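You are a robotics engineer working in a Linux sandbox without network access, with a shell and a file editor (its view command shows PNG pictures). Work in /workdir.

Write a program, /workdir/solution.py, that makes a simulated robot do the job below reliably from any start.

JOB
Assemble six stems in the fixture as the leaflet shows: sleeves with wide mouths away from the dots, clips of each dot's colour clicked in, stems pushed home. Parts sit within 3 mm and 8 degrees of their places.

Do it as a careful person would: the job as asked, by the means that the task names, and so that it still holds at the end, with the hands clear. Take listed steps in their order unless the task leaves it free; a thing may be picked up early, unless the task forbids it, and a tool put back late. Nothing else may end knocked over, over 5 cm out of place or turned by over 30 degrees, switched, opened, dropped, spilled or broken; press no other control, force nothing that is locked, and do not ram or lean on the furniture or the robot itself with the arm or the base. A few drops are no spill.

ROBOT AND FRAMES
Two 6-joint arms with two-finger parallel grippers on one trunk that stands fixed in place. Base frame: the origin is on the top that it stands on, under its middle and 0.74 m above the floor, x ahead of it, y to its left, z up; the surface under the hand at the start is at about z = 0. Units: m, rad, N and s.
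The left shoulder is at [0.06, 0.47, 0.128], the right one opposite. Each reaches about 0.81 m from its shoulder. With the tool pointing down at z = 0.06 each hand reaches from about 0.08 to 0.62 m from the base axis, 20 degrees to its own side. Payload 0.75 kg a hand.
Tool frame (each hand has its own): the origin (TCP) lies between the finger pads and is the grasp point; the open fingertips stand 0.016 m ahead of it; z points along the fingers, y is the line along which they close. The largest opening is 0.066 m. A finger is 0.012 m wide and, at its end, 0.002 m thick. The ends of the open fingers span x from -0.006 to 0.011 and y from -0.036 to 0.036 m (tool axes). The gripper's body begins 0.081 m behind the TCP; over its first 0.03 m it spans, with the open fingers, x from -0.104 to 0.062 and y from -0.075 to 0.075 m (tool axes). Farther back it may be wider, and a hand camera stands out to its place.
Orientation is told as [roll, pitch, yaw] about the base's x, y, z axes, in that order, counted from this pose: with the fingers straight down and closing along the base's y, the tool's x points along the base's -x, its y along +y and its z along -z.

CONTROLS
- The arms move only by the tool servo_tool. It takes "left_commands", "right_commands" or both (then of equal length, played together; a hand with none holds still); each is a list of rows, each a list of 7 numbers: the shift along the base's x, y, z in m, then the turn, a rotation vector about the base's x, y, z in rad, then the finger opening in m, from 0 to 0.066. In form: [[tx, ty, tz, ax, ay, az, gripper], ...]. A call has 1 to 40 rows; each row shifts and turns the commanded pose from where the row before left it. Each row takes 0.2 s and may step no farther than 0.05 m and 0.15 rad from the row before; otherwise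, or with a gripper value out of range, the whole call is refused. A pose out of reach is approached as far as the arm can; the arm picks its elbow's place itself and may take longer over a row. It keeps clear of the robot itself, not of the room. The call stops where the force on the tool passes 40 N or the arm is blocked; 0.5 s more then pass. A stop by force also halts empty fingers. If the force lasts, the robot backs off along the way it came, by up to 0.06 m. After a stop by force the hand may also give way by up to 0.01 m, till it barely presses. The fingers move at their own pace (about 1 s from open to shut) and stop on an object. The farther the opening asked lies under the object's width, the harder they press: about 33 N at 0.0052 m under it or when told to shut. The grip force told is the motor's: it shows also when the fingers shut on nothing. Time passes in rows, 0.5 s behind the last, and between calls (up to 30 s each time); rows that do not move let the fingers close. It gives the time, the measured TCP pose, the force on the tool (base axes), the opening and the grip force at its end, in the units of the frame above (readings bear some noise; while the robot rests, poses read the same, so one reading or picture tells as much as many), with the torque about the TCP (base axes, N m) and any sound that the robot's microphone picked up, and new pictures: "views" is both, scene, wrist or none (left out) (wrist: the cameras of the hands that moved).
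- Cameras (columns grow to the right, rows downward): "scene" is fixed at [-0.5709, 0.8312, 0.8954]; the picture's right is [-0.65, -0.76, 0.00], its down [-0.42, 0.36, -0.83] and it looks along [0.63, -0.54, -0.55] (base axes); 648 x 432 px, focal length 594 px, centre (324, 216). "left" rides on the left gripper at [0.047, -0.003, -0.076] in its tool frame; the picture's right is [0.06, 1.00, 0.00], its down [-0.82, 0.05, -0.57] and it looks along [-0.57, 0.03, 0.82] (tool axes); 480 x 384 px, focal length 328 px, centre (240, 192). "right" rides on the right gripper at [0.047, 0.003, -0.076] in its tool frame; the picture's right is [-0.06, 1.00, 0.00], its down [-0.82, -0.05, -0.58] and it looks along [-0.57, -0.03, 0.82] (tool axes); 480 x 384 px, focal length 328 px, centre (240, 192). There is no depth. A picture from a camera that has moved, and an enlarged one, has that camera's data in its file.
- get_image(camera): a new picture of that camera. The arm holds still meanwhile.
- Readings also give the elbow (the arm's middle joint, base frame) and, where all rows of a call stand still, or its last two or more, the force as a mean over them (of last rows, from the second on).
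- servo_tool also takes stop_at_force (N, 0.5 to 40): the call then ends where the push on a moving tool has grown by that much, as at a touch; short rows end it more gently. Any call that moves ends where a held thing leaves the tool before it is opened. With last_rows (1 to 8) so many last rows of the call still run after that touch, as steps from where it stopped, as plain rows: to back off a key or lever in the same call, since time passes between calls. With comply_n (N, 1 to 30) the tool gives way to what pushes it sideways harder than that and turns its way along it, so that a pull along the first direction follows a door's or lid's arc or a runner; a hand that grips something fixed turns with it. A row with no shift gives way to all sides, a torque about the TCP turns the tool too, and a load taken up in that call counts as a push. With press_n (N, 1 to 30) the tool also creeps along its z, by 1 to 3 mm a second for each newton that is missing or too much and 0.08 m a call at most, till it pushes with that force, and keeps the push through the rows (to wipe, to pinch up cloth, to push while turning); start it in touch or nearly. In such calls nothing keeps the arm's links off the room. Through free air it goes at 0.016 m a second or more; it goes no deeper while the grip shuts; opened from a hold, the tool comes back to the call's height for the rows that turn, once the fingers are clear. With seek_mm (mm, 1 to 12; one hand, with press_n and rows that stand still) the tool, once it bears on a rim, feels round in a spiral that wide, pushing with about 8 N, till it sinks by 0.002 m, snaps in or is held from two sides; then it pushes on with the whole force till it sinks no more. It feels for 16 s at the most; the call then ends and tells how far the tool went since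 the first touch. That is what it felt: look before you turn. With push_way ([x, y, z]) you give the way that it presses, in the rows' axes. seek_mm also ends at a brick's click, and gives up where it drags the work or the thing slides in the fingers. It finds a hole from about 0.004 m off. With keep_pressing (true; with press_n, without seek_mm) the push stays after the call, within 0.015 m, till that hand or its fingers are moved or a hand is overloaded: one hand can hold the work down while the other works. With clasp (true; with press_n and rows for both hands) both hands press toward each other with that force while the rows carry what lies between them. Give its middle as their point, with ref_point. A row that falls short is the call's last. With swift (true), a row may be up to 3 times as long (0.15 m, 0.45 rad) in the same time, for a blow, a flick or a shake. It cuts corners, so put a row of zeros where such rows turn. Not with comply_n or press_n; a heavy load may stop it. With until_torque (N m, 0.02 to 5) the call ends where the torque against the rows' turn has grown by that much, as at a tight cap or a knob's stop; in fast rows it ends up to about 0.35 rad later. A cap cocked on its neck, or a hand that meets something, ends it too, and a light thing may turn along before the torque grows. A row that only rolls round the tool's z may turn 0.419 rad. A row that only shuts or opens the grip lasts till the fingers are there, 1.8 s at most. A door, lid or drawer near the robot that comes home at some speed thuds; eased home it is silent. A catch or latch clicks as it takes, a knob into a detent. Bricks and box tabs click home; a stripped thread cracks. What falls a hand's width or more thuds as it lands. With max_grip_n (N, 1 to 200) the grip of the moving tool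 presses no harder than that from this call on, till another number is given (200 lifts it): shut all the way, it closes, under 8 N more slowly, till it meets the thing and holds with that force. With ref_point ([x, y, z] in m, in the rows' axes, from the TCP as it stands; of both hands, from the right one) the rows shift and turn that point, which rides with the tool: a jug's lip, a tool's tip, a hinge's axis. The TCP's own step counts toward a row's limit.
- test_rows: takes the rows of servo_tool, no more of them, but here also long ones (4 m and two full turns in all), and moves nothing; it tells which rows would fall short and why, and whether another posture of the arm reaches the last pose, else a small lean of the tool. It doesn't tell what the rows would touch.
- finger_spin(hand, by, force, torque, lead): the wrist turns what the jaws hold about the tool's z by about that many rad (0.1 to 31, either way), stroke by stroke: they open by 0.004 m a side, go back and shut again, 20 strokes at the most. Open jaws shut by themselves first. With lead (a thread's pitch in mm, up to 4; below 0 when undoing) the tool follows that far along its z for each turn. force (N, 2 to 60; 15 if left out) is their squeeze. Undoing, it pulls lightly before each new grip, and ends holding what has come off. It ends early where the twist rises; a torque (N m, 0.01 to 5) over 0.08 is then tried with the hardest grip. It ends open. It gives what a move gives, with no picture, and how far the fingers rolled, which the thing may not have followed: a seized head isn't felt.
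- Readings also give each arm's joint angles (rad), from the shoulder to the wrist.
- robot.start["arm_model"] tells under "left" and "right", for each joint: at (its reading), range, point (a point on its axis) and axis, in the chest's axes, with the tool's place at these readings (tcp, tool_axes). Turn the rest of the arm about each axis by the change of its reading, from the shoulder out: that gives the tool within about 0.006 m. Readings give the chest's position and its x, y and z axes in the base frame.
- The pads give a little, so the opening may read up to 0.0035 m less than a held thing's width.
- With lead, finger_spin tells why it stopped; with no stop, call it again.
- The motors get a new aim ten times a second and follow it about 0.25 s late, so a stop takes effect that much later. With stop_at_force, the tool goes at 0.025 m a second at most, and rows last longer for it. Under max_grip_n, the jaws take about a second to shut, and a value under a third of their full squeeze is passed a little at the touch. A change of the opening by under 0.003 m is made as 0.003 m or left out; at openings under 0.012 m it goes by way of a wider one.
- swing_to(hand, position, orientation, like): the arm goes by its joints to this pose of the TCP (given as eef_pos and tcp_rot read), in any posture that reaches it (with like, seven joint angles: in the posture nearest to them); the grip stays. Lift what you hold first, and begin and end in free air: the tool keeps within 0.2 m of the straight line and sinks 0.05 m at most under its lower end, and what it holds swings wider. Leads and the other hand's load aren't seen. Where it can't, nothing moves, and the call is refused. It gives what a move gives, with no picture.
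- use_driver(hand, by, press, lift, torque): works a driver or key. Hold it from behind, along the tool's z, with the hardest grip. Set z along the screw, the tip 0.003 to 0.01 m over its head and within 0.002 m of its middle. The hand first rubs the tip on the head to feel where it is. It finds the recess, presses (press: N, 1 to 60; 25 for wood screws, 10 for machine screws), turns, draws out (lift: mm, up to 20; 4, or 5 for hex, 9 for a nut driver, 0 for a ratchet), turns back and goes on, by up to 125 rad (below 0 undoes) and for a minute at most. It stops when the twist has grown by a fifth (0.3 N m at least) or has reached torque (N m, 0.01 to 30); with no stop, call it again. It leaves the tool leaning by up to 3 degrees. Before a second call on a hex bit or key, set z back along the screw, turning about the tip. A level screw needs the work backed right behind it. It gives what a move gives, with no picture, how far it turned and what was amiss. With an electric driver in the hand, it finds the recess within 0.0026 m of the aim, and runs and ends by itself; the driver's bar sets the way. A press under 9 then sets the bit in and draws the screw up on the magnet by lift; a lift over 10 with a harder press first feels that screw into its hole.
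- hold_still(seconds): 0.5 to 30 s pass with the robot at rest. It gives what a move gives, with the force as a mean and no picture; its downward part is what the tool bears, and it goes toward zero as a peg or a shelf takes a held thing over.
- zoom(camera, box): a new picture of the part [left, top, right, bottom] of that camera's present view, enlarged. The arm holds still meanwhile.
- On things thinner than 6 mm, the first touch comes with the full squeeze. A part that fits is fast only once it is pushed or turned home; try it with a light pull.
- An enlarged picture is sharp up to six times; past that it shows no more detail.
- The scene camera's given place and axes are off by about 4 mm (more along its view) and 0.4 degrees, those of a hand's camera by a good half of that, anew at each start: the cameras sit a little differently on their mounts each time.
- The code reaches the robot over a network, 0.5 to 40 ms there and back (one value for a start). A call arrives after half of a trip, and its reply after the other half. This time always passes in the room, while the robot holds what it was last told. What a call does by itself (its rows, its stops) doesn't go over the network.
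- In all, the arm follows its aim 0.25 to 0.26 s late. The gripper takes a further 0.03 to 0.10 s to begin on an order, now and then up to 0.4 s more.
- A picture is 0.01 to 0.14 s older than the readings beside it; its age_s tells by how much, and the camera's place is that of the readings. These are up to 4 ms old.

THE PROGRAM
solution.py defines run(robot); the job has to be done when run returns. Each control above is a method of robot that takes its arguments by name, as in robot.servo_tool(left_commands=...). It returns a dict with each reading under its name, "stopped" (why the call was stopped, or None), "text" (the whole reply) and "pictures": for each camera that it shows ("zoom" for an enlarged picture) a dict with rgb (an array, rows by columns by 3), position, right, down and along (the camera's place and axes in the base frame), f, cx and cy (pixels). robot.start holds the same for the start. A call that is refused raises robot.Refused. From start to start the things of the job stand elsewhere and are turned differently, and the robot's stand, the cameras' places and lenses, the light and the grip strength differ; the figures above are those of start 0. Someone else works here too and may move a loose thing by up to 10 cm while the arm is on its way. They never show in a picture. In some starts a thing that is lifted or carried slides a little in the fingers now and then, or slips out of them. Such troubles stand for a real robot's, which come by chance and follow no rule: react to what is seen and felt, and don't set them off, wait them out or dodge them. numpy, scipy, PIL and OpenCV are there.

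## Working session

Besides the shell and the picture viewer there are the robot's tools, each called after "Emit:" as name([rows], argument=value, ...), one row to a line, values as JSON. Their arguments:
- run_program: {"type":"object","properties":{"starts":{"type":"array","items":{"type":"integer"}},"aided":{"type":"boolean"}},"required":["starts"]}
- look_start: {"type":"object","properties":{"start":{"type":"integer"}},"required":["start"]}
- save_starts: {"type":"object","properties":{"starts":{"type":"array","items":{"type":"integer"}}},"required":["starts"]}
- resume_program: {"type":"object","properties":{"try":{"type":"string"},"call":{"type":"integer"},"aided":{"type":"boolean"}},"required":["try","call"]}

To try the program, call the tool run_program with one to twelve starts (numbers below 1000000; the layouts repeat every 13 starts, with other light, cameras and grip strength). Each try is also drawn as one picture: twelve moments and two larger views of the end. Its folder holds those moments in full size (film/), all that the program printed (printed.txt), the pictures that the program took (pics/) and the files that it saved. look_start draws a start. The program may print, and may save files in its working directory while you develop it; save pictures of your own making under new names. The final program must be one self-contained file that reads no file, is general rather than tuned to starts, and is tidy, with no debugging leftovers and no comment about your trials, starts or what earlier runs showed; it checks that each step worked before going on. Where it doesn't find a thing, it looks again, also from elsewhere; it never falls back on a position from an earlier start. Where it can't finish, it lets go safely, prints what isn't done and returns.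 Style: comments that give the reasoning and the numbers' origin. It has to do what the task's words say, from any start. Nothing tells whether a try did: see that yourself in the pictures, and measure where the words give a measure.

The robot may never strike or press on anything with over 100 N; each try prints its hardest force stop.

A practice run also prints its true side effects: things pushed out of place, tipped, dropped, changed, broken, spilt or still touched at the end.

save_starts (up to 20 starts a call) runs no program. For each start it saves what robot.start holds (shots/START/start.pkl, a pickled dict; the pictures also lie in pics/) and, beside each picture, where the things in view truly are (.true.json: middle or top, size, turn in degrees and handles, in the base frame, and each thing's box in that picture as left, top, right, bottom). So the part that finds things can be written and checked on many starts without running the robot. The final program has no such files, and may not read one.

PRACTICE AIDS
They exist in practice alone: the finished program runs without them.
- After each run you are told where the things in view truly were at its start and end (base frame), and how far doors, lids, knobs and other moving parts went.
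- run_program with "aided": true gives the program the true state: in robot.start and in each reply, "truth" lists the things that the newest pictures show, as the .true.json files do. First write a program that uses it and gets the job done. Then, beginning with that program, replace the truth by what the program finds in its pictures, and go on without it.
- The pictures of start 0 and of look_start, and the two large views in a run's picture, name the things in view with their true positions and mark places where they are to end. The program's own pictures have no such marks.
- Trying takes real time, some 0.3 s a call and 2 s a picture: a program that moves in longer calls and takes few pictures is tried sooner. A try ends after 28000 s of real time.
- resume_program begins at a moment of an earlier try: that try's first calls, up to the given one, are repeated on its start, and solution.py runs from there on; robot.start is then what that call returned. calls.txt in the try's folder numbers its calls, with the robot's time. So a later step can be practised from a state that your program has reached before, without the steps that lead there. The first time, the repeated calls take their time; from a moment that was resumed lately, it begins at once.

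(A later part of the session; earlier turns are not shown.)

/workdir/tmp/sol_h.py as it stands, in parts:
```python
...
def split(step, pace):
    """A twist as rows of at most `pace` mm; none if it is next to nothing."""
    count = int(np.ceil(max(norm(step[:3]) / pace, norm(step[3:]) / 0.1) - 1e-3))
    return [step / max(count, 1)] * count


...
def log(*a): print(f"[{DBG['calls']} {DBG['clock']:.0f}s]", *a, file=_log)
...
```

Emit:
run_program(starts=[319,323,314,316,320,312,313,315,317,318,321,322])

```text
start 319: the program ran to its end; ended at 1415 s after 949 calls; force stops 0; side effects: none; picture: runs/084_start319/film.png
truly, at the start (base frame, m): large grey sleeve middle [0.34, -0.191, 0.013], turned -87.0 degrees; thick orange stem middle [0.214, 0.333, 0.006], turned -96.0 degrees; large grey sleeve middle [0.303, -0.414, 0.013], turned 54.0 degrees; thick orange stem middle [0.147, 0.191, 0.006], turned -98.0 degrees; large grey sleeve middle [0.426, -0.428, 0.013], turned 1.0 degrees; thick orange stem middle [0.292, 0.357, 0.006], turned -86.0 degrees; large grey sleeve middle [-0.004, -0.236, 0.013], turned 74.0 degrees; thick orange stem middle [0.34, 0.399, 0.006], turned -94.0 degrees; large grey sleeve middle [0.432, -0.166, 0.013], turned -64.0 degrees; thick orange stem middle [0.385, 0.297, 0.006], turned -89.0 degrees; large grey sleeve middle [0.473, -0.281, 0.013], turned -168.0 degrees; thick orange stem middle [0.489, 0.413, 0.006], turned -91.0 degrees; clip board middle [0.2, -0.3, 0.008], turned -96.0 degrees; cordless inspection lamp middle [0.051, 0.739, 0.238], turned -145.0 degrees
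truly, at the end (base frame, m): large grey sleeve middle [0.388, 0.001, 0.043], turned -90.0 degrees; thick orange stem middle [0.387, -0.032, 0.04], turned -90.0 degrees; large grey sleeve middle [0.292, 0.001, 0.043], turned -90.0 degrees; thick orange stem middle [0.435, -0.032, 0.04], turned -90.0 degrees; large grey sleeve middle [0.244, 0.001, 0.043], turned -90.0 degrees; thick orange stem middle [0.291, -0.031, 0.04], turned -90.0 degrees; large grey sleeve middle [0.435, 0.001, 0.043], turned -90.0 degrees; thick orange stem middle [0.244, -0.031, 0.04], turned -90.0 degrees; large grey sleeve middle [0.196, 0.001, 0.043], turned -90.0 degrees; thick orange stem middle [0.339, -0.031, 0.04], turned -90.0 degrees; large grey sleeve middle [0.34, 0.001, 0.043], turned -90.0 degrees; thick orange stem middle [0.196, -0.031, 0.04], turned -90.0 degrees; red clip middle [0.435, -0.002, 0.055], turned -89.0 degrees; green clip middle [0.388, -0.002, 0.055], turned -90.0 degrees; blue clip middle [0.244, -0.002, 0.055], turned -89.0 degrees; green clip middle [0.292, -0.002, 0.055], turned -90.0 degrees
Bay 1: INJECTED before _fgo<press<fit_clip<attempt.
Bay 1: the left arm did not get there.
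Bay 1: the left arm did not get there.
Bay 2: INJECTED before _fgo<look_at<fit_sleeve<attempt.
Bay 3: INJECTED before _fgo<look_at<fit_sleeve<attempt.
Bay 3: the sleeve does not sit in its cradle.
Bay 3: the sleeve has turned in the fingers.
Bay 5: INJECTED after _fgo<put_down<fetch<fit_clip.
Bay 6: INJECTED after _fgo<sink<settle<press.
Bay 6: INJECTED after _fgo<press<fit_clip<attempt.
Bay 6: INJECTED after _fgo<sink<settle<put_down.
All six stems are assembled.

start 323: the program ran to its end; ended at 1375 s after 925 calls; force stops 0; side effects: none; picture: runs/084_start323/film.png
truly, at the start (base frame, m): large grey sleeve middle [0.286, -0.317, 0.013], turned -89.0 degrees; thick orange stem middle [0.12, 0.106, 0.006], turned -109.0 degrees; large grey sleeve middle [0.424, -0.494, 0.013], turned 14.0 degrees; thick orange stem middle [0.139, 0.348, 0.006], turned -1.0 degrees; large grey sleeve middle [0.314, -0.17, 0.013], turned 106.0 degrees; thick orange stem middle [0.298, 0.337, 0.006], turned -89.0 degrees; large grey sleeve middle [0.412, -0.265, 0.013], turned -111.0 degrees; thick orange stem middle [0.376, 0.203, 0.006], turned -83.0 degrees; large grey sleeve middle [0.112, -0.124, 0.013], turned -170.0 degrees; thick orange stem middle [0.489, 0.347, 0.006], turned -96.0 degrees; large grey sleeve middle [0.538, -0.355, 0.013], turned -140.0 degrees; thick orange stem middle [0.439, 0.307, 0.006], turned -91.0 degrees; clip board middle [0.202, -0.318, 0.008], turned -89.0 degrees; cordless inspection lamp middle [0.05, 0.739, 0.238], turned -145.0 degrees
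truly, at the end (base frame, m): large grey sleeve middle [0.291, 0.001, 0.043], turned -90.0 degrees; thick orange stem middle [0.195, -0.031, 0.04], turned -90.0 degrees; large grey sleeve middle [0.244, 0.001, 0.043], turned -90.0 degrees; thick orange stem middle [0.436, -0.031, 0.04], turned -90.0 degrees; large grey sleeve middle [0.388, 0.001, 0.043], turned -90.0 degrees; thick orange stem middle [0.242, -0.031, 0.04], turned -90.0 degrees; large grey sleeve middle [0.436, 0.001, 0.043], turned -90.0 degrees; thick orange stem middle [0.291, -0.031, 0.04], turned -90.0 degrees; large grey sleeve middle [0.195, 0.001, 0.043], turned -90.0 degrees; thick orange stem middle [0.388, -0.031, 0.04], turned -90.0 degrees; large grey sleeve middle [0.339, 0.001, 0.043], turned -90.0 degrees; thick orange stem middle [0.34, -0.031, 0.04], turned -90.0 degrees; red clip middle [0.436, -0.002, 0.055], turned -92.0 degrees; blue clip middle [0.339, -0.002, 0.055], turned -90.0 degrees; green clip middle [0.291, -0.002, 0.055], turned -90.0 degrees; blue clip middle [0.244, -0.002, 0.055], turned -90.0 degrees
Bay 1: the right arm did not get there.
Bay 1: the right arm did not get there.
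Bay 1: INJECTED after _fgo<push_home<fit_stem<attempt.
Bay 3: INJECTED before _fgo<move<travel<pick.
Bay 6: INJECTED before _fgo<let_go<fit_clip<attempt.
Bay 5: the stem is stuck.
All six stems are assembled.

start 314: the program ran to its end; ended at 1362 s after 925 calls; force stops 0; side effects: none; picture: runs/084_start314/film.png
truly, at the start (base frame, m): large grey sleeve middle [0.073, -0.159, 0.013], turned 55.0 degrees; thick orange stem middle [0.043, 0.183, 0.006], turned -173.0 degrees; large grey sleeve middle [0.438, -0.38, 0.013], turned 99.0 degrees; thick orange stem middle [0.23, 0.299, 0.006], turned -88.0 degrees; large grey sleeve middle [0.362, -0.236, 0.013], turned 166.0 degrees; thick orange stem middle [0.272, 0.311, 0.006], turned -92.0 degrees; large grey sleeve middle [0.269, -0.23, 0.013], turned -86.0 degrees; thick orange stem middle [0.335, 0.272, 0.006], turned -91.0 degrees; large grey sleeve middle [0.3, -0.131, 0.013], turned 11.0 degrees; thick orange stem middle [0.174, 0.379, 0.006], turned -92.0 degrees; large grey sleeve middle [0.307, -0.378, 0.013], turned 96.0 degrees; thick orange stem middle [0.518, 0.357, 0.006], turned 52.0 degrees; red clip middle [0.208, -0.199, 0.02], turned -91.0 degrees; blue clip middle [0.207, -0.275, 0.02], turned -91.0 degrees; blue clip middle [0.206, -0.313, 0.02], turned -91.0 degrees; green clip middle [0.205, -0.389, 0.02], turned -91.0 degrees
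truly, at the end (base frame, m): large grey sleeve middle [0.243, 0.001, 0.043], turned -90.0 degrees; thick orange stem middle [0.194, -0.031, 0.04], turned -90.0 degrees; large grey sleeve middle [0.34, 0.001, 0.043], turned -90.0 degrees; thick orange stem middle [0.388, -0.031, 0.04], turned -90.0 degrees; large grey sleeve middle [0.436, 0.001, 0.043], turned -90.0 degrees; thick orange stem middle [0.243, -0.031, 0.04], turned -90.0 degrees; large grey sleeve middle [0.388, 0.001, 0.043], turned -90.0 degrees; thick orange stem middle [0.339, -0.031, 0.04], turned -90.0 degrees; large grey sleeve middle [0.195, 0.001, 0.043], turned -90.0 degrees; thick orange stem middle [0.436, -0.031, 0.04], turned -90.0 degrees; large grey sleeve middle [0.291, 0.001, 0.043], turned -90.0 degrees; thick orange stem middle [0.291, -0.031, 0.04], turned -90.0 degrees; red clip middle [0.195, -0.002, 0.055], turned -89.0 degrees; blue clip middle [0.34, -0.002, 0.055], turned -90.0 degrees; green clip middle [0.291, -0.002, 0.055], turned -91.0 degrees; blue clip middle [0.243, -0.002, 0.055], turned -90.0 degrees
Bay 4: INJECTED after _fgo<let_go<fit_sleeve<attempt.
Bay 6: INJECTED after _fgo<close_on<pick<fetch.
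Bay 3: INJECTED after _fgo<close_on<pick<fetch.
Bay 4: INJECTED after _fgo<press<fit_clip<attempt.
Bay 5: INJECTED before _fgo<close_on<pick<fetch.
Bay 6: INJECTED before _fgo<let_go<put_down<fetch.
Bay 3: the stem is stuck.
Bay 3: INJECTED before _fgo<push_home<fit_stem<attempt.
Bay 4: INJECTED before _fgo<thread<fit_stem<attempt.
Bay 5: INJECTED after _fgo<feel<g<close_on.
Bay 6: INJECTED after _fgo<close_on<pick<fetch.
Bay 5: INJECTED after _fgo<move<travel<hover.
All six stems are assembled.

start 316: the program ran to its end; ended at 1272 s after 846 calls; force stops 0; side effects: none; picture: runs/084_start316/film.png
truly, at the start (base frame, m): large grey sleeve middle [0.272, -0.191, 0.013], turned -84.0 degrees; thick orange stem middle [0.206, 0.293, 0.006], turned -91.0 degrees; large grey sleeve middle [0.0, -0.272, 0.013], turned 98.0 degrees; thick orange stem middle [0.245, 0.305, 0.006], turned -90.0 degrees; large grey sleeve middle [0.494, -0.407, 0.013], turned 162.0 degrees; thick orange stem middle [0.097, 0.195, 0.006], turned 130.0 degrees; large grey sleeve middle [0.405, -0.497, 0.013], turned -14.0 degrees; thick orange stem middle [0.312, 0.252, 0.006], turned -93.0 degrees; large grey sleeve middle [0.389, -0.231, 0.013], turned -32.0 degrees; thick orange stem middle [0.374, 0.32, 0.006], turned -95.0 degrees; large grey sleeve middle [0.294, -0.335, 0.013], turned 179.0 degrees; thick orange stem middle [0.483, 0.374, 0.006], turned 114.0 degrees; clip board middle [0.178, -0.272, 0.008], turned -93.0 degrees; cordless inspection lamp middle [0.05, 0.739, 0.238], turned -145.0 degrees
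truly, at the end (base frame, m): large grey sleeve middle [0.388, 0.001, 0.043], turned -90.0 degrees; thick orange stem middle [0.435, -0.031, 0.04], turned -90.0 degrees; large grey sleeve middle [0.435, 0.001, 0.043], turned -90.0 degrees; thick orange stem middle [0.196, -0.031, 0.04], turned -90.0 degrees; large grey sleeve middle [0.339, 0.001, 0.043], turned -90.0 degrees; thick orange stem middle [0.242, -0.031, 0.04], turned -90.0 degrees; large grey sleeve middle [0.196, 0.001, 0.043], turned -90.0 degrees; thick orange stem middle [0.388, -0.031, 0.04], turned -90.0 degrees; large grey sleeve middle [0.292, 0.001, 0.043], turned -90.0 degrees; thick orange stem middle [0.339, -0.031, 0.04], turned -90.0 degrees; large grey sleeve middle [0.243, 0.001, 0.043], turned -90.0 degrees; thick orange stem middle [0.292, -0.031, 0.04], turned -90.0 degrees; red clip middle [0.435, -0.002, 0.055], turned -92.0 degrees; blue clip middle [0.339, -0.002, 0.055], turned -90.0 degrees; green clip middle [0.388, -0.002, 0.055], turned -90.0 degrees; blue clip middle [0.243, -0.002, 0.055], turned -89.0 degrees
Bay 1: INJECTED before _fgo<let_go<thread<fit_stem.
Bay 3: INJECTED after _fgo<seat_sleeve<fit_sleeve<attempt.
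Bay 6: INJECTED after _fgo<put_down<fetch<fit_sleeve.
Bay 6: INJECTED after _fgo<sink<lay_clip<fit_clip.
Bay 6: INJECTED after _fgo<move<travel<bring.
Bay 5: INJECTED before _fgo<push_home<fit_stem<attempt.
All six stems are assembled.

start 320: the program ran to its end; ended at 1310 s after 857 calls; force stops 0; side effects: none; picture: runs/084_start320/film.png
truly, at the start (base frame, m): large grey sleeve middle [0.124, -0.052, 0.013], turned -92.0 degrees; thick orange stem middle [0.063, 0.259, 0.006], turned 161.0 degrees; large grey sleeve middle [0.513, -0.407, 0.013], turned 169.0 degrees; thick orange stem middle [0.483, 0.341, 0.006], turned 94.0 degrees; large grey sleeve middle [0.233, -0.137, 0.013], turned 1.0 degrees; thick orange stem middle [0.258, 0.307, 0.006], turned 86.0 degrees; large grey sleeve middle [0.412, -0.296, 0.013], turned -10.0 degrees; thick orange stem middle [0.352, 0.381, 0.006], turned -80.0 degrees; large grey sleeve middle [0.365, -0.172, 0.013], turned 132.0 degrees; thick orange stem middle [0.242, 0.121, 0.006], turned -167.0 degrees; large grey sleeve middle [-0.014, -0.213, 0.013], turned -111.0 degrees; thick orange stem middle [0.421, 0.289, 0.006], turned -90.0 degrees; clip board middle [0.211, -0.293, 0.008], turned -87.0 degrees; cordless inspection lamp middle [0.05, 0.739, 0.238], turned -145.0 degrees; cordless inspection lamp switch middle [0.053, 0.654, 0.032], slid to -0.0 (shut 0.0, open 0.002)
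truly, at the end (base frame, m): large grey sleeve middle [0.243, 0.001, 0.043], turned -90.0 degrees; thick orange stem middle [0.291, -0.031, 0.04], turned -90.0 degrees; large grey sleeve middle [0.339, 0.001, 0.043], turned -90.0 degrees; thick orange stem middle [0.243, -0.031, 0.04], turned -90.0 degrees; large grey sleeve middle [0.195, 0.001, 0.043], turned -90.0 degrees; thick orange stem middle [0.434, -0.031, 0.04], turned -90.0 degrees; large grey sleeve middle [0.292, 0.001, 0.043], turned -90.0 degrees; thick orange stem middle [0.387, -0.031, 0.04], turned -90.0 degrees; large grey sleeve middle [0.387, 0.001, 0.043], turned -90.0 degrees; thick orange stem middle [0.195, -0.031, 0.04], turned -90.0 degrees; large grey sleeve middle [0.435, 0.001, 0.043], turned -90.0 degrees; thick orange stem middle [0.339, -0.031, 0.04], turned -90.0 degrees; red clip middle [0.435, -0.002, 0.055], turned -90.0 degrees; blue clip middle [0.243, -0.002, 0.055], turned -89.0 degrees; red clip middle [0.195, -0.002, 0.055], turned -89.0 degrees; clip board middle [0.211, -0.293, 0.008], turned -87.0 degrees
truly, parts that move: cordless inspection lamp switch slides from 0 (shut) to 2 (open) mm: -0 at the start, -0 to -0 on the way, -0 at the end
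Bay 4: INJECTED after _fgo<seat_sleeve<fit_sleeve<attempt.
Bay 2: INJECTED after _fgo<lay_clip<fit_clip<attempt.
Bay 3: the right arm did not get there.
Bay 4: INJECTED before _fgo<sink<press<fit_clip.
Bay 5: INJECTED after _fgo<close_on<pick<fetch.
Bay 5: INJECTED before _fgo<look_at<check_stem<fit_stem.
Bay 6: INJECTED before _fgo<look_at<check_stem<look_over.
All six stems are assembled.

start 312: the program ran to its end; ended at 1506 s after 998 calls; force stops 0; side effects: none; picture: runs/084_start312/film.png
truly, at the start (base frame, m): large grey sleeve middle [0.15, -0.043, 0.013], turned -97.0 degrees; thick orange stem middle [0.12, 0.244, 0.006], turned -117.0 degrees; large grey sleeve middle [0.324, -0.347, 0.013], turned 94.0 degrees; thick orange stem middle [0.29, 0.396, 0.006], turned -93.0 degrees; large grey sleeve middle [0.423, -0.181, 0.013], turned 158.0 degrees; thick orange stem middle [0.339, 0.298, 0.006], turned -86.0 degrees; large grey sleeve middle [0.091, -0.27, 0.013], turned 151.0 degrees; thick orange stem middle [0.387, 0.274, 0.006], turned -94.0 degrees; large grey sleeve middle [0.515, -0.309, 0.013], turned -99.0 degrees; thick orange stem middle [0.432, 0.308, 0.006], turned -90.0 degrees; large grey sleeve middle [0.434, -0.407, 0.013], turned -80.0 degrees; thick orange stem middle [0.557, 0.338, 0.006], turned 38.0 degrees; red clip middle [0.255, -0.164, 0.02], turned -93.0 degrees; blue clip middle [0.251, -0.24, 0.02], turned -93.0 degrees; green clip middle [0.247, -0.316, 0.02], turned -93.0 degrees; blue clip middle [0.249, -0.278, 0.02], turned -93.0 degrees
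truly, at the end (base frame, m): large grey sleeve middle [0.245, 0.001, 0.043], turned -90.0 degrees; thick orange stem middle [0.485, -0.031, 0.04], turned -90.0 degrees; large grey sleeve middle [0.437, 0.001, 0.043], turned -90.0 degrees; thick orange stem middle [0.438, -0.031, 0.04], turned -90.0 degrees; large grey sleeve middle [0.389, 0.001, 0.043], turned -90.0 degrees; thick orange stem middle [0.245, -0.031, 0.04], turned -90.0 degrees; large grey sleeve middle [0.485, 0.001, 0.043], turned -90.0 degrees; thick orange stem middle [0.294, -0.031, 0.04], turned -90.0 degrees; large grey sleeve middle [0.294, 0.001, 0.043], turned -90.0 degrees; thick orange stem middle [0.341, -0.031, 0.04], turned -90.0 degrees; large grey sleeve middle [0.342, 0.001, 0.043], turned -90.0 degrees; thick orange stem middle [0.39, -0.031, 0.04], turned -90.0 degrees; red clip middle [0.245, -0.002, 0.055], turned -91.0 degrees; blue clip middle [0.294, -0.002, 0.055], turned -90.0 degrees; green clip middle [0.437, -0.002, 0.055], turned -90.0 degrees; red clip middle [0.485, -0.002, 0.055], turned -90.0 degrees
Bay 6: INJECTED before _fgo<close_on<pick<fetch.
Bay 6: INJECTED after _fgo<seat_sleeve<fit_sleeve<attempt.
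Bay 2: the blue clip has slipped out.
Bay 4: INJECTED before _fgo<move<travel<bring.
Bay 5: the green clip has slipped out.
Bay 6: the fingers did not close on the red clip.
Bay 6: the clip has not clicked in.
Bay 6: the clip has not clicked in.
Bay 6: INJECTED before _fgo<press<fit_clip<attempt.
Bay 2: the stem is stuck.
Bay 2: INJECTED before _fgo<close_on<pick<fetch.
Bay 5: INJECTED before _fgo<look_at<check_stem<fit_stem.
Bay 6: INJECTED before _fgo<feel<g<close_on.
Bay 6: INJECTED before _fgo<move<travel<pick.
Bay 3: INJECTED before _fgo<look_at<check_stem<look_over.
All six stems are assembled.

start 313: the program ran to its end; ended at 1210 s after 821 calls; force stops 0; side effects: none; picture: runs/084_start313/film.png
truly, at the start (base frame, m): large grey sleeve middle [0.074, -0.227, 0.013], turned -80.0 degrees; thick orange stem middle [0.154, 0.187, 0.006], turned 85.0 degrees; large grey sleeve middle [0.488, -0.247, 0.013], turned 178.0 degrees; thick orange stem middle [0.256, 0.203, 0.006], turned -73.0 degrees; large grey sleeve middle [0.308, -0.311, 0.013], turned 91.0 degrees; thick orange stem middle [0.324, 0.309, 0.006], turned -88.0 degrees; large grey sleeve middle [0.451, -0.364, 0.013], turned -81.0 degrees; thick orange stem middle [0.372, 0.349, 0.006], turned -86.0 degrees; large grey sleeve middle [0.455, -0.14, 0.013], turned -10.0 degrees; thick orange stem middle [0.42, 0.225, 0.006], turned -92.0 degrees; large grey sleeve middle [0.246, -0.498, 0.013], turned -120.0 degrees; thick orange stem middle [0.598, 0.341, 0.006], turned -114.0 degrees; red clip middle [0.242, -0.184, 0.02], turned -92.0 degrees; cordless inspection lamp middle [0.101, 0.739, 0.238], turned -145.0 degrees; clip board middle [0.238, -0.279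, 0.008], turned -92.0 degrees
truly, at the end (base frame, m): large grey sleeve middle [0.484, 0.001, 0.043], turned -90.0 degrees; thick orange stem middle [0.245, -0.031, 0.04], turned -90.0 degrees; large grey sleeve middle [0.342, 0.001, 0.043], turned -90.0 degrees; thick orange stem middle [0.292, -0.031, 0.04], turned -90.0 degrees; large grey sleeve middle [0.438, 0.001, 0.043], turned -90.0 degrees; thick orange stem middle [0.437, -0.031, 0.04], turned -90.0 degrees; large grey sleeve middle [0.389, 0.001, 0.043], turned -90.0 degrees; thick orange stem middle [0.389, -0.032, 0.04], turned -90.0 degrees; large grey sleeve middle [0.245, 0.001, 0.043], turned -90.0 degrees; thick orange stem middle [0.342, -0.031, 0.04], turned -90.0 degrees; large grey sleeve middle [0.293, 0.001, 0.043], turned -90.0 degrees; thick orange stem middle [0.484, -0.032, 0.04], turned -90.0 degrees; red clip middle [0.484, -0.002, 0.055], turned -92.0 degrees; blue clip middle [0.389, -0.002, 0.055], turned -90.0 degrees; green clip middle [0.342, -0.002, 0.055], turned -90.0 degrees; blue clip middle [0.293, -0.002, 0.055], turned -91.0 degrees
Bay 2: INJECTED before _fgo<press<fit_clip<attempt.
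Bay 2: the fingers did not close on the blue clip.
Bay 3: INJECTED before _fgo<close_on<pick<fetch.
Bay 5: INJECTED after _fgo<pick<fetch<thread.
Bay 5: INJECTED before _fgo<look_at<check_stem<look_over.
All six stems are assembled.

start 315: the program ran to its end; ended at 1517 s after 1017 calls; force stops 0; side effects: none; picture: runs/084_start315/film.png
truly, at the start (base frame, m): large grey sleeve middle [0.507, -0.415, 0.013], turned -106.0 degrees; thick orange stem middle [0.267, 0.216, 0.006], turned -79.0 degrees; large grey sleeve middle [0.285, -0.46, 0.013], turned 99.0 degrees; thick orange stem middle [0.106, 0.294, 0.006], turned -112.0 degrees; large grey sleeve middle [0.368, -0.251, 0.013], turned -110.0 degrees; thick orange stem middle [0.325, 0.276, 0.006], turned -88.0 degrees; large grey sleeve middle [0.409, -0.4, 0.013], turned -53.0 degrees; thick orange stem middle [0.38, 0.224, 0.006], turned -85.0 degrees; large grey sleeve middle [0.638, -0.296, 0.013], turned -16.0 degrees; thick orange stem middle [0.447, 0.331, 0.006], turned -94.0 degrees; large grey sleeve middle [0.444, -0.265, 0.013], turned -91.0 degrees; thick orange stem middle [0.64, 0.337, 0.006], turned -54.0 degrees; clip board middle [0.147, -0.288, 0.008], turned -70.0 degrees
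truly, at the end (base frame, m): large grey sleeve middle [0.294, 0.001, 0.043], turned -90.0 degrees; thick orange stem middle [0.245, -0.031, 0.04], turned -90.0 degrees; large grey sleeve middle [0.245, 0.001, 0.043], turned -90.0 degrees; thick orange stem middle [0.486, -0.032, 0.04], turned -90.0 degrees; large grey sleeve middle [0.438, 0.001, 0.043], turned -90.0 degrees; thick orange stem middle [0.438, -0.032, 0.04], turned -90.0 degrees; large grey sleeve middle [0.342, 0.001, 0.043], turned -90.0 degrees; thick orange stem middle [0.294, -0.031, 0.04], turned -90.0 degrees; large grey sleeve middle [0.486, 0.001, 0.043], turned -90.0 degrees; thick orange stem middle [0.342, -0.031, 0.04], turned -90.0 degrees; large grey sleeve middle [0.39, 0.001, 0.043], turned -90.0 degrees; thick orange stem middle [0.39, -0.031, 0.04], turned -90.0 degrees; red clip middle [0.245, -0.002, 0.055], turned -90.0 degrees; blue clip middle [0.294, -0.002, 0.055], turned -91.0 degrees; blue clip middle [0.39, -0.002, 0.055], turned -90.0 degrees; red clip middle [0.486, -0.002, 0.055], turned -91.0 degrees
Bay 1: INJECTED after _fgo<sink<settle<close_on.
Bay 1: INJECTED before _fgo<look_at<check_stem<fit_stem.
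Bay 2: INJECTED before _fgo<look_at<fit_sleeve<attempt.
Bay 6: INJECTED before _fgo<move<travel<pick.
Bay 6: INJECTED before _fgo<move<travel<pick.
Bay 3: the stem is stuck.
Bay 5: INJECTED after _fgo<close_on<pick<fetch.
All six stems are assembled.

start 317: the program ran to its end; ended at 1219 s after 858 calls; force stops 0; side effects: none; picture: runs/084_start317/film.png
truly, at the start (base frame, m): large grey sleeve middle [0.366, -0.23, 0.013], turned -104.0 degrees; thick orange stem middle [0.153, 0.221, 0.006], turned -61.0 degrees; large grey sleeve middle [0.311, -0.489, 0.013], turned 24.0 degrees; thick orange stem middle [0.271, 0.249, 0.006], turned -100.0 degrees; large grey sleeve middle [0.263, -0.361, 0.013], turned 73.0 degrees; thick orange stem middle [0.551, 0.349, 0.006], turned 43.0 degrees; large grey sleeve middle [0.333, -0.357, 0.013], turned -93.0 degrees; thick orange stem middle [0.335, 0.223, 0.006], turned -96.0 degrees; large grey sleeve middle [0.458, -0.407, 0.013], turned 95.0 degrees; thick orange stem middle [0.391, 0.304, 0.006], turned -87.0 degrees; large grey sleeve middle [0.498, -0.278, 0.013], turned 176.0 degrees; thick orange stem middle [0.43, 0.306, 0.006], turned -90.0 degrees; red clip middle [0.187, -0.164, 0.02], turned -100.0 degrees; leaflet middle [0.579, -0.013, 0.133], turned -87.0 degrees; clip board middle [0.17, -0.258, 0.008], turned -100.0 degrees
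truly, at the end (base frame, m): large grey sleeve middle [0.435, 0.001, 0.043], turned -90.0 degrees; thick orange stem middle [0.435, -0.031, 0.04], turned -90.0 degrees; large grey sleeve middle [0.291, 0.001, 0.043], turned -90.0 degrees; thick orange stem middle [0.194, -0.031, 0.04], turned -90.0 degrees; large grey sleeve middle [0.244, 0.001, 0.043], turned -90.0 degrees; thick orange stem middle [0.244, -0.031, 0.04], turned -90.0 degrees; large grey sleeve middle [0.34, 0.001, 0.043], turned -90.0 degrees; thick orange stem middle [0.387, -0.031, 0.04], turned -90.0 degrees; large grey sleeve middle [0.387, 0.001, 0.043], turned -90.0 degrees; thick orange stem middle [0.339, -0.031, 0.04], turned -90.0 degrees; large grey sleeve middle [0.195, 0.001, 0.043], turned -90.0 degrees; thick orange stem middle [0.291, -0.031, 0.04], turned -90.0 degrees; red clip middle [0.195, -0.002, 0.055], turned -90.0 degrees; blue clip middle [0.34, -0.002, 0.055], turned -88.0 degrees; green clip middle [0.387, -0.002, 0.055], turned -90.0 degrees; blue clip middle [0.244, -0.002, 0.055], turned -91.0 degrees
Bay 1: INJECTED after _fgo<sink<settle<lay_clip.
Bay 1: INJECTED after _fgo<thread<fit_stem<attempt.
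Bay 1: INJECTED after _fgo<push_home<fit_stem<attempt.
Bay 5: INJECTED before _fgo<close_on<pick<fetch.
Bay 6: INJECTED before _fgo<sink<lay_clip<fit_clip.
Bay 3: INJECTED before _fgo<move<travel<bring.
Bay 3: INJECTED before _fgo<push_home<fit_stem<attempt.
Bay 3: INJECTED after _fgo<push_home<fit_stem<attempt.
Bay 5: the stem is stuck.
All six stems are assembled.

start 318: the program ran to its end; ended at 1402 s after 932 calls; force stops 0; side effects: none; picture: runs/084_start318/film.png
truly, at the start (base frame, m): large grey sleeve middle [0.097, -0.259, 0.013], turned -104.0 degrees; thick orange stem middle [0.121, 0.318, 0.006], turned -147.0 degrees; large grey sleeve middle [0.241, -0.484, 0.013], turned 41.0 degrees; thick orange stem middle [0.143, 0.177, 0.006], turned 8.0 degrees; large grey sleeve middle [0.084, -0.012, 0.013], turned -95.0 degrees; thick orange stem middle [0.29, 0.297, 0.006], turned -91.0 degrees; large grey sleeve middle [0.327, -0.377, 0.013], turned 5.0 degrees; thick orange stem middle [0.34, 0.246, 0.006], turned -83.0 degrees; large grey sleeve middle [0.6, -0.349, 0.013], turned 52.0 degrees; thick orange stem middle [0.385, 0.297, 0.006], turned -89.0 degrees; large grey sleeve middle [0.419, -0.268, 0.013], turned 85.0 degrees; thick orange stem middle [0.453, 0.243, 0.006], turned -90.0 degrees; clip board middle [0.215, -0.249, 0.008], turned -88.0 degrees
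truly, at the end (base frame, m): large grey sleeve middle [0.435, 0.001, 0.043], turned -90.0 degrees; thick orange stem middle [0.435, -0.031, 0.04], turned -90.0 degrees; large grey sleeve middle [0.291, 0.001, 0.043], turned -90.0 degrees; thick orange stem middle [0.387, -0.031, 0.04], turned -90.0 degrees; large grey sleeve middle [0.195, 0.001, 0.043], turned -90.0 degrees; thick orange stem middle [0.243, -0.031, 0.04], turned -90.0 degrees; large grey sleeve middle [0.387, 0.001, 0.043], turned -90.0 degrees; thick orange stem middle [0.291, -0.031, 0.04], turned -90.0 degrees; large grey sleeve middle [0.243, 0.001, 0.043], turned -90.0 degrees; thick orange stem middle [0.34, -0.031, 0.04], turned -90.0 degrees; large grey sleeve middle [0.339, 0.001, 0.043], turned -90.0 degrees; thick orange stem middle [0.195, -0.031, 0.04], turned -90.0 degrees; red clip middle [0.195, -0.002, 0.055], turned -91.0 degrees; green clip middle [0.387, -0.002, 0.055], turned -90.0 degrees; blue clip middle [0.243, -0.002, 0.055], turned -90.0 degrees; red clip middle [0.435, -0.002, 0.055], turned -90.0 degrees
Bay 1: INJECTED before _fgo<sink<settle<press.
Bay 1: the fingers did not close on the red clip.
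Bay 6: INJECTED before _fgo<close_on<pick<fetch.
Bay 6: INJECTED after _fgo<seat_sleeve<fit_sleeve<attempt.
Bay 3: INJECTED after _fgo<close_on<pick<fetch.
Bay 3: INJECTED before _fgo<let_go<fit_clip<attempt.
Bay 6: INJECTED before _fgo<sink<settle<close_on.
Bay 6: INJECTED after _fgo<let_go<fit_clip<attempt.
Bay 3: INJECTED after _fgo<push_home<fit_stem<attempt.
Bay 5: INJECTED after _fgo<let_go<thread<fit_stem.
Bay 6: INJECTED before _fgo<let_go<put_down<fetch.
Bay 6: INJECTED before _fgo<push_home<fit_stem<attempt.
All six stems are assembled.

start 321: the program ran to its end; ended at 1389 s after 932 calls; force stops 0; side effects: none; picture: runs/084_start321/film.png
truly, at the start (base frame, m): large grey sleeve middle [0.327, -0.224, 0.013], turned -85.0 degrees; thick orange stem middle [0.268, 0.287, 0.006], turned -93.0 degrees; large grey sleeve middle [0.479, -0.308, 0.013], turned 93.0 degrees; thick orange stem middle [0.078, 0.176, 0.006], turned -110.0 degrees; large grey sleeve middle [0.433, -0.175, 0.013], turned 3.0 degrees; thick orange stem middle [0.338, 0.295, 0.006], turned -75.0 degrees; large grey sleeve middle [0.069, -0.139, 0.013], turned -172.0 degrees; thick orange stem middle [0.287, 0.117, 0.006], turned -169.0 degrees; large grey sleeve middle [0.581, -0.301, 0.013], turned -158.0 degrees; thick orange stem middle [0.457, 0.25, 0.006], turned -83.0 degrees; large grey sleeve middle [0.493, -0.45, 0.013], turned -60.0 degrees; thick orange stem middle [0.564, 0.396, 0.006], turned -67.0 degrees; red clip middle [0.255, -0.173, 0.02], turned -93.0 degrees; red clip middle [0.253, -0.211, 0.02], turned -93.0 degrees; clip board middle [0.25, -0.268, 0.008], turned -93.0 degrees
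truly, at the end (base frame, m): large grey sleeve middle [0.485, 0.001, 0.043], turned -90.0 degrees; thick orange stem middle [0.293, -0.031, 0.04], turned -90.0 degrees; large grey sleeve middle [0.438, 0.001, 0.043], turned -90.0 degrees; thick orange stem middle [0.484, -0.031, 0.04], turned -90.0 degrees; large grey sleeve middle [0.389, 0.001, 0.043], turned -90.0 degrees; thick orange stem middle [0.439, -0.031, 0.04], turned -90.0 degrees; large grey sleeve middle [0.246, 0.001, 0.043], turned -90.0 degrees; thick orange stem middle [0.245, -0.031, 0.04], turned -90.0 degrees; large grey sleeve middle [0.294, 0.001, 0.043], turned -90.0 degrees; thick orange stem middle [0.39, -0.031, 0.04], turned -90.0 degrees; large grey sleeve middle [0.342, 0.001, 0.043], turned -90.0 degrees; thick orange stem middle [0.341, -0.031, 0.04], turned -90.0 degrees; red clip middle [0.246, -0.002, 0.055], turned -89.0 degrees; blue clip middle [0.389, -0.002, 0.055], turned -91.0 degrees; green clip middle [0.342, -0.002, 0.055], turned -91.0 degrees; blue clip middle [0.294, -0.002, 0.055], turned -87.0 degrees
Bay 1: INJECTED after _fgo<look_at<check_stem<fit_stem.
Bay 6: INJECTED after _fgo<close_on<pick<fetch.
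Bay 2: INJECTED before _fgo<sink<settle<lay_clip.
Bay 2: INJECTED after _fgo<let_go<fit_clip<attempt.
Bay 2: the fingers did not close on the blue clip.
Bay 2: the fingers did not close on the blue clip.
Bay 2: the fingers did not close on the blue clip.
Bay 2: INJECTED after _fgo<move<travel<bring.
Bay 3: the stem is stuck.
Bay 3: INJECTED before _fgo<look_at<inspect<attempt.
Bay 4: INJECTED after _fgo<thread<fit_stem<attempt.
Bay 4: the stem is stuck.
All six stems are assembled.

start 322: the program ran to its end; ended at 1520 s after 1020 calls; force stops 0; side effects: none; picture: runs/084_start322/film.png
truly, at the start (base frame, m): large grey sleeve middle [0.437, -0.165, 0.013], turned 161.0 degrees; thick orange stem middle [0.165, 0.209, 0.006], turned -171.0 degrees; large grey sleeve middle [0.443, -0.481, 0.013], turned 164.0 degrees; thick orange stem middle [0.18, 0.32, 0.006], turned -170.0 degrees; large grey sleeve middle [0.578, -0.33, 0.013], turned 145.0 degrees; thick orange stem middle [0.352, 0.216, 0.006], turned -88.0 degrees; large grey sleeve middle [0.332, -0.372, 0.013], turned -22.0 degrees; thick orange stem middle [0.61, 0.337, 0.006], turned -61.0 degrees; large grey sleeve middle [0.378, -0.253, 0.013], turned -3.0 degrees; thick orange stem middle [0.425, 0.277, 0.006], turned -79.0 degrees; large grey sleeve middle [0.259, -0.463, 0.013], turned -7.0 degrees; thick orange stem middle [0.491, 0.271, 0.006], turned -87.0 degrees; red clip middle [0.155, -0.206, 0.02], turned -80.0 degrees; red clip middle [0.162, -0.244, 0.02], turned -80.0 degrees; clip board middle [0.171, -0.3, 0.008], turned -80.0 degrees; cordless inspection lamp middle [0.1, 0.739, 0.238], turned -145.0 degrees
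truly, at the end (base frame, m): large grey sleeve middle [0.245, 0.001, 0.043], turned -90.0 degrees; thick orange stem middle [0.485, -0.031, 0.04], turned -90.0 degrees; large grey sleeve middle [0.293, 0.001, 0.043], turned -90.0 degrees; thick orange stem middle [0.244, -0.031, 0.04], turned -90.0 degrees; large grey sleeve middle [0.389, 0.001, 0.043], turned -90.0 degrees; thick orange stem middle [0.292, -0.031, 0.04], turned -90.0 degrees; large grey sleeve middle [0.485, 0.001, 0.043], turned -90.0 degrees; thick orange stem middle [0.437, -0.031, 0.04], turned -90.0 degrees; large grey sleeve middle [0.438, 0.001, 0.043], turned -90.0 degrees; thick orange stem middle [0.39, -0.031, 0.04], turned -90.0 degrees; large grey sleeve middle [0.342, 0.001, 0.043], turned -90.0 degrees; thick orange stem middle [0.341, -0.031, 0.04], turned -90.0 degrees; red clip middle [0.485, -0.002, 0.055], turned -94.0 degrees; blue clip middle [0.293, -0.002, 0.055], turned -87.0 degrees; green clip middle [0.438, -0.002, 0.055], turned -91.0 degrees; blue clip middle [0.389, -0.002, 0.055], turned -92.0 degrees
Bay 1: the clip has not clicked in.
Bay 1: INJECTED before _fgo<sink<settle<lay_clip.
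Bay 1: INJECTED before _fgo<sink<settle<lay_clip.
Bay 1: INJECTED after _fgo<look_at<check_stem<fit_stem.
Bay 2: INJECTED before _fgo<close_on<pick<fetch.
Bay 5: the clip has not clicked in.
Bay 5: the fingers did not close on the green clip.
Bay 5: INJECTED after _fgo<let_go<fit_clip<attempt.
Bay 2: INJECTED before _fgo<thread<fit_stem<attempt.
Bay 2: the stem is stuck.
Bay 3: INJECTED before _fgo<push_home<fit_stem<attempt.
All six stems are assembled.
```

```bash
cd /workdir; cp -r dev tmp/dev_084; python3 - <<'E'
import re,glob
for f in sorted(glob.glob('runs/084_start*/log.txt')):
    L=[l.rstrip() for l in open(f) if 'match' not in l]
    for i,l in enumerate(L):
        if 'stem is stuck' in l:
            j=i
            while 'held' not in L[j]: j-=1
            seg=L[j:i]
            inj=any('INJECTED' in x for x in seg)
            print(f.split('/')[1], l[:14], 'inj' if inj else 'NATURAL')
            if not inj:
                print('\n'.join('     '+x[:140] for x in seg if ' go ' in x or 'held' in x or 'located' in x))
E
```

```text
084_start312 [674 1085s] MI NATURAL
     [668 1078s]   held (48.0,0.0,-4.7|0.0,12.2,0.0) -> (49.5,-0.2,-5.2|0.1,13.1,0.0)
     [668 1078s]   located (0.0,0.0,0.0|0.0,0.0,0.0) score 0.67 hand (-71.3,223.9,37.4|0.0,-13.0,-90.6)
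     [668 1078s]   located (-71.1,-0.4,43.1|0.4,-1.2,-89.9) score 0.63 hand (-71.3,223.8,37.4|0.0,-13.0,-90.7)
     [669 1079s]   go (-71.2,217.0,39.0|-0.1,-13.1,-90.0) off [-0.2  0.4 -0.4]
     [670 1081s]   go (-71.2,210.0,39.0|-0.1,-13.1,-90.0) off [-0.9 -2.5  0.3]
     [671 1082s]   go (-71.2,203.0,39.0|-0.1,-13.1,-90.0) off [0.7 2.3 0.5]
     [672 1083s]   go (-71.2,195.0,38.0|-0.1,-13.1,-90.0) off [ 3.6 10.4 -2.9]
     [673 1084s]   go (-71.2,217.3,39.0|-0.1,-13.1,-90.0) off [0.5 0.1 2. ]
     [674 1085s]   go (-71.2,232.3,39.0|-0.1,-13.1,-90.0) off [0.8 1.1 1.2]
084_start314 [635 989s] MIS inj
084_start315 [761 1177s] MI inj
084_start317 [704 1012s] MI NATURAL
     [697 1002s]   held (47.1,0.0,-5.3|0.0,11.9,0.0) -> (46.5,-0.2,-5.1|0.0,12.4,0.0)
     [697 1002s]   located (0.0,0.0,0.0|0.0,0.0,0.0) score 0.71 hand (71.7,222.9,38.6|-0.3,-12.3,-90.6)
     [697 1002s]   located (72.5,-0.5,42.8|0.9,-0.5,-90.0) score 0.72 hand (71.7,222.8,38.5|-0.3,-12.3,-90.6)
     [698 1004s]   go (72.6,214.1,39.8|-0.0,-12.4,-90.0) off [ 1.2 -0.1 -0.2]
     [699 1006s]   go (72.6,207.1,39.8|-0.0,-12.4,-90.0) off [-0.4  0.3 -1.3]
     [700 1007s]   go (72.6,200.1,39.8|-0.0,-12.4,-90.0) off [0.5 2.  1.1]
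     [701 1008s]   go (72.6,192.1,38.8|-0.0,-12.4,-90.0) off [ 4.   9.8 -2.1]
     [702 1009s]   go (72.6,213.8,39.8|-0.0,-12.4,-90.0) off [ 0.4 -0.5  3.1]
     [703 1011s]   go (72.6,228.8,39.8|-0.0,-12.4,-90.0) off [ 0.1 -0.  -0.6]
     [704 1012s]   go (72.6,243.8,39.8|-0.0,-12.4,-90.0) off [ 0.2 -0.1  0.5]
084_start321 [634 986s] MIS inj
084_start321 [733 1116s] MI NATURAL
     [727 1108s]   held (46.8,0.0,-5.6|0.0,11.3,0.0) -> (46.2,-0.3,-5.7|-0.1,12.3,-0.0)
     [727 1108s]   located (0.0,0.0,0.0|0.0,0.0,0.0) score 0.62 hand (25.6,222.4,39.5|-0.2,-12.3,-91.1)
     [727 1108s]   located (24.3,-0.5,42.6|-1.1,-0.5,-90.6) score 0.53 hand (25.6,222.4,39.6|-0.2,-12.3,-91.1)
     [728 1110s]   go (26.7,213.9,40.4|0.0,-12.3,-90.5) off [-0.7  1.2 -0.5]
     [729 1111s]   go (26.6,206.9,40.4|0.0,-12.3,-90.5) off [ 1.4 -0.1  1.6]
     [730 1112s]   go (26.6,199.9,40.4|0.0,-12.3,-90.5) off [ 1.4  2.5 -0.5]
     [731 1113s]   go (26.5,191.9,39.4|0.0,-12.3,-90.5) off [ 3.9 10.5 -2.5]
     [732 1115s]   go (26.7,214.3,40.4|0.0,-12.3,-90.5) off [-0.5 -2.8  0.3]
     [733 1116s]   go (26.8,229.3,40.4|0.0,-12.3,-90.5) off [-0.8 -0.4  1.3]
084_start322 [733 1136s] MI NATURAL
     [726 1126s]   held (53.1,0.0,-6.9|0.0,12.6,0.0) -> (52.4,-0.2,-6.8|0.0,13.3,0.0)
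     [726 1126s]   located (0.0,0.0,0.0|0.0,0.0,0.0) score 0.73 hand (-72.9,233.1,38.1|-0.0,-13.1,-90.4)
     [726 1126s]   located (-71.5,0.5,43.1|0.8,-0.9,-89.8) score 0.66 hand (-72.8,232.9,38.0|-0.0,-13.1,-90.4)
     [727 1128s]   go (-71.9,221.0,39.7|-0.0,-13.3,-89.8) off [-0.3  0.3 -0.1]
     [728 1129s]   go (-71.9,214.0,39.7|-0.0,-13.3,-89.8) off [ 0.1 -1.5 -0.4]
     [729 1130s]   go (-71.9,207.0,39.7|-0.0,-13.3,-89.8) off [0.5 0.6 0.4]
     [730 1132s]   go (-71.8,199.0,38.7|-0.0,-13.3,-89.8) off [ 2.3  8.3 -2.8]
     [731 1133s]   go (-71.9,219.3,39.7|-0.0,-13.3,-89.8) off [ 1.  -1.8  1.9]
     [732 1134s]   go (-71.9,234.3,39.7|-0.0,-13.3,-89.8) off [0.2 1.4 1.1]
     [733 1136s]   go (-72.0,249.3,39.7|-0.0,-13.3,-89.8) off [ 0.4 -2.   1.6]
084_start323 [772 1162s] MI inj
```

```bash
cd /workdir; python3 - <<'E'
import re,glob,collections
c=collections.defaultdict(lambda:[0,0])
for f in sorted(glob.glob('runs/0[5-9]*_start*/log.txt')):
    L=[l.rstrip() for l in open(f) if 'match' not in l]
    r=f.split('/')[1][:3]
    c[r][0]+=sum('STEP stem' in l for l in L)
    for i,l in enumerate(L):
        if 'stem is stuck' in l and not any('INJECTED' in x for x in L[i-25:i]): c[r][1]+=1
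print({k:v for k,v in c.items() if v[0]>10})
import cv2,numpy as np
ims=[]
for run,n in (('312',668),('317',697),('321',727),('322',726)):
    im=cv2.imread(f'runs/084_start{run}/o/{n}.jpg'); ims.append(cv2.resize(im,(900,720)))
cv2.imwrite('tmp/a.png',np.vstack([np.hstack(ims[:2]),np.hstack(ims[2:])]))
E
```

```text
{'054': [72, 3], '060': [67, 3], '064': [69, 5], '075': [72, 0], '080': [48, 1], '083': [61, 0], '084': [72, 4]}
```

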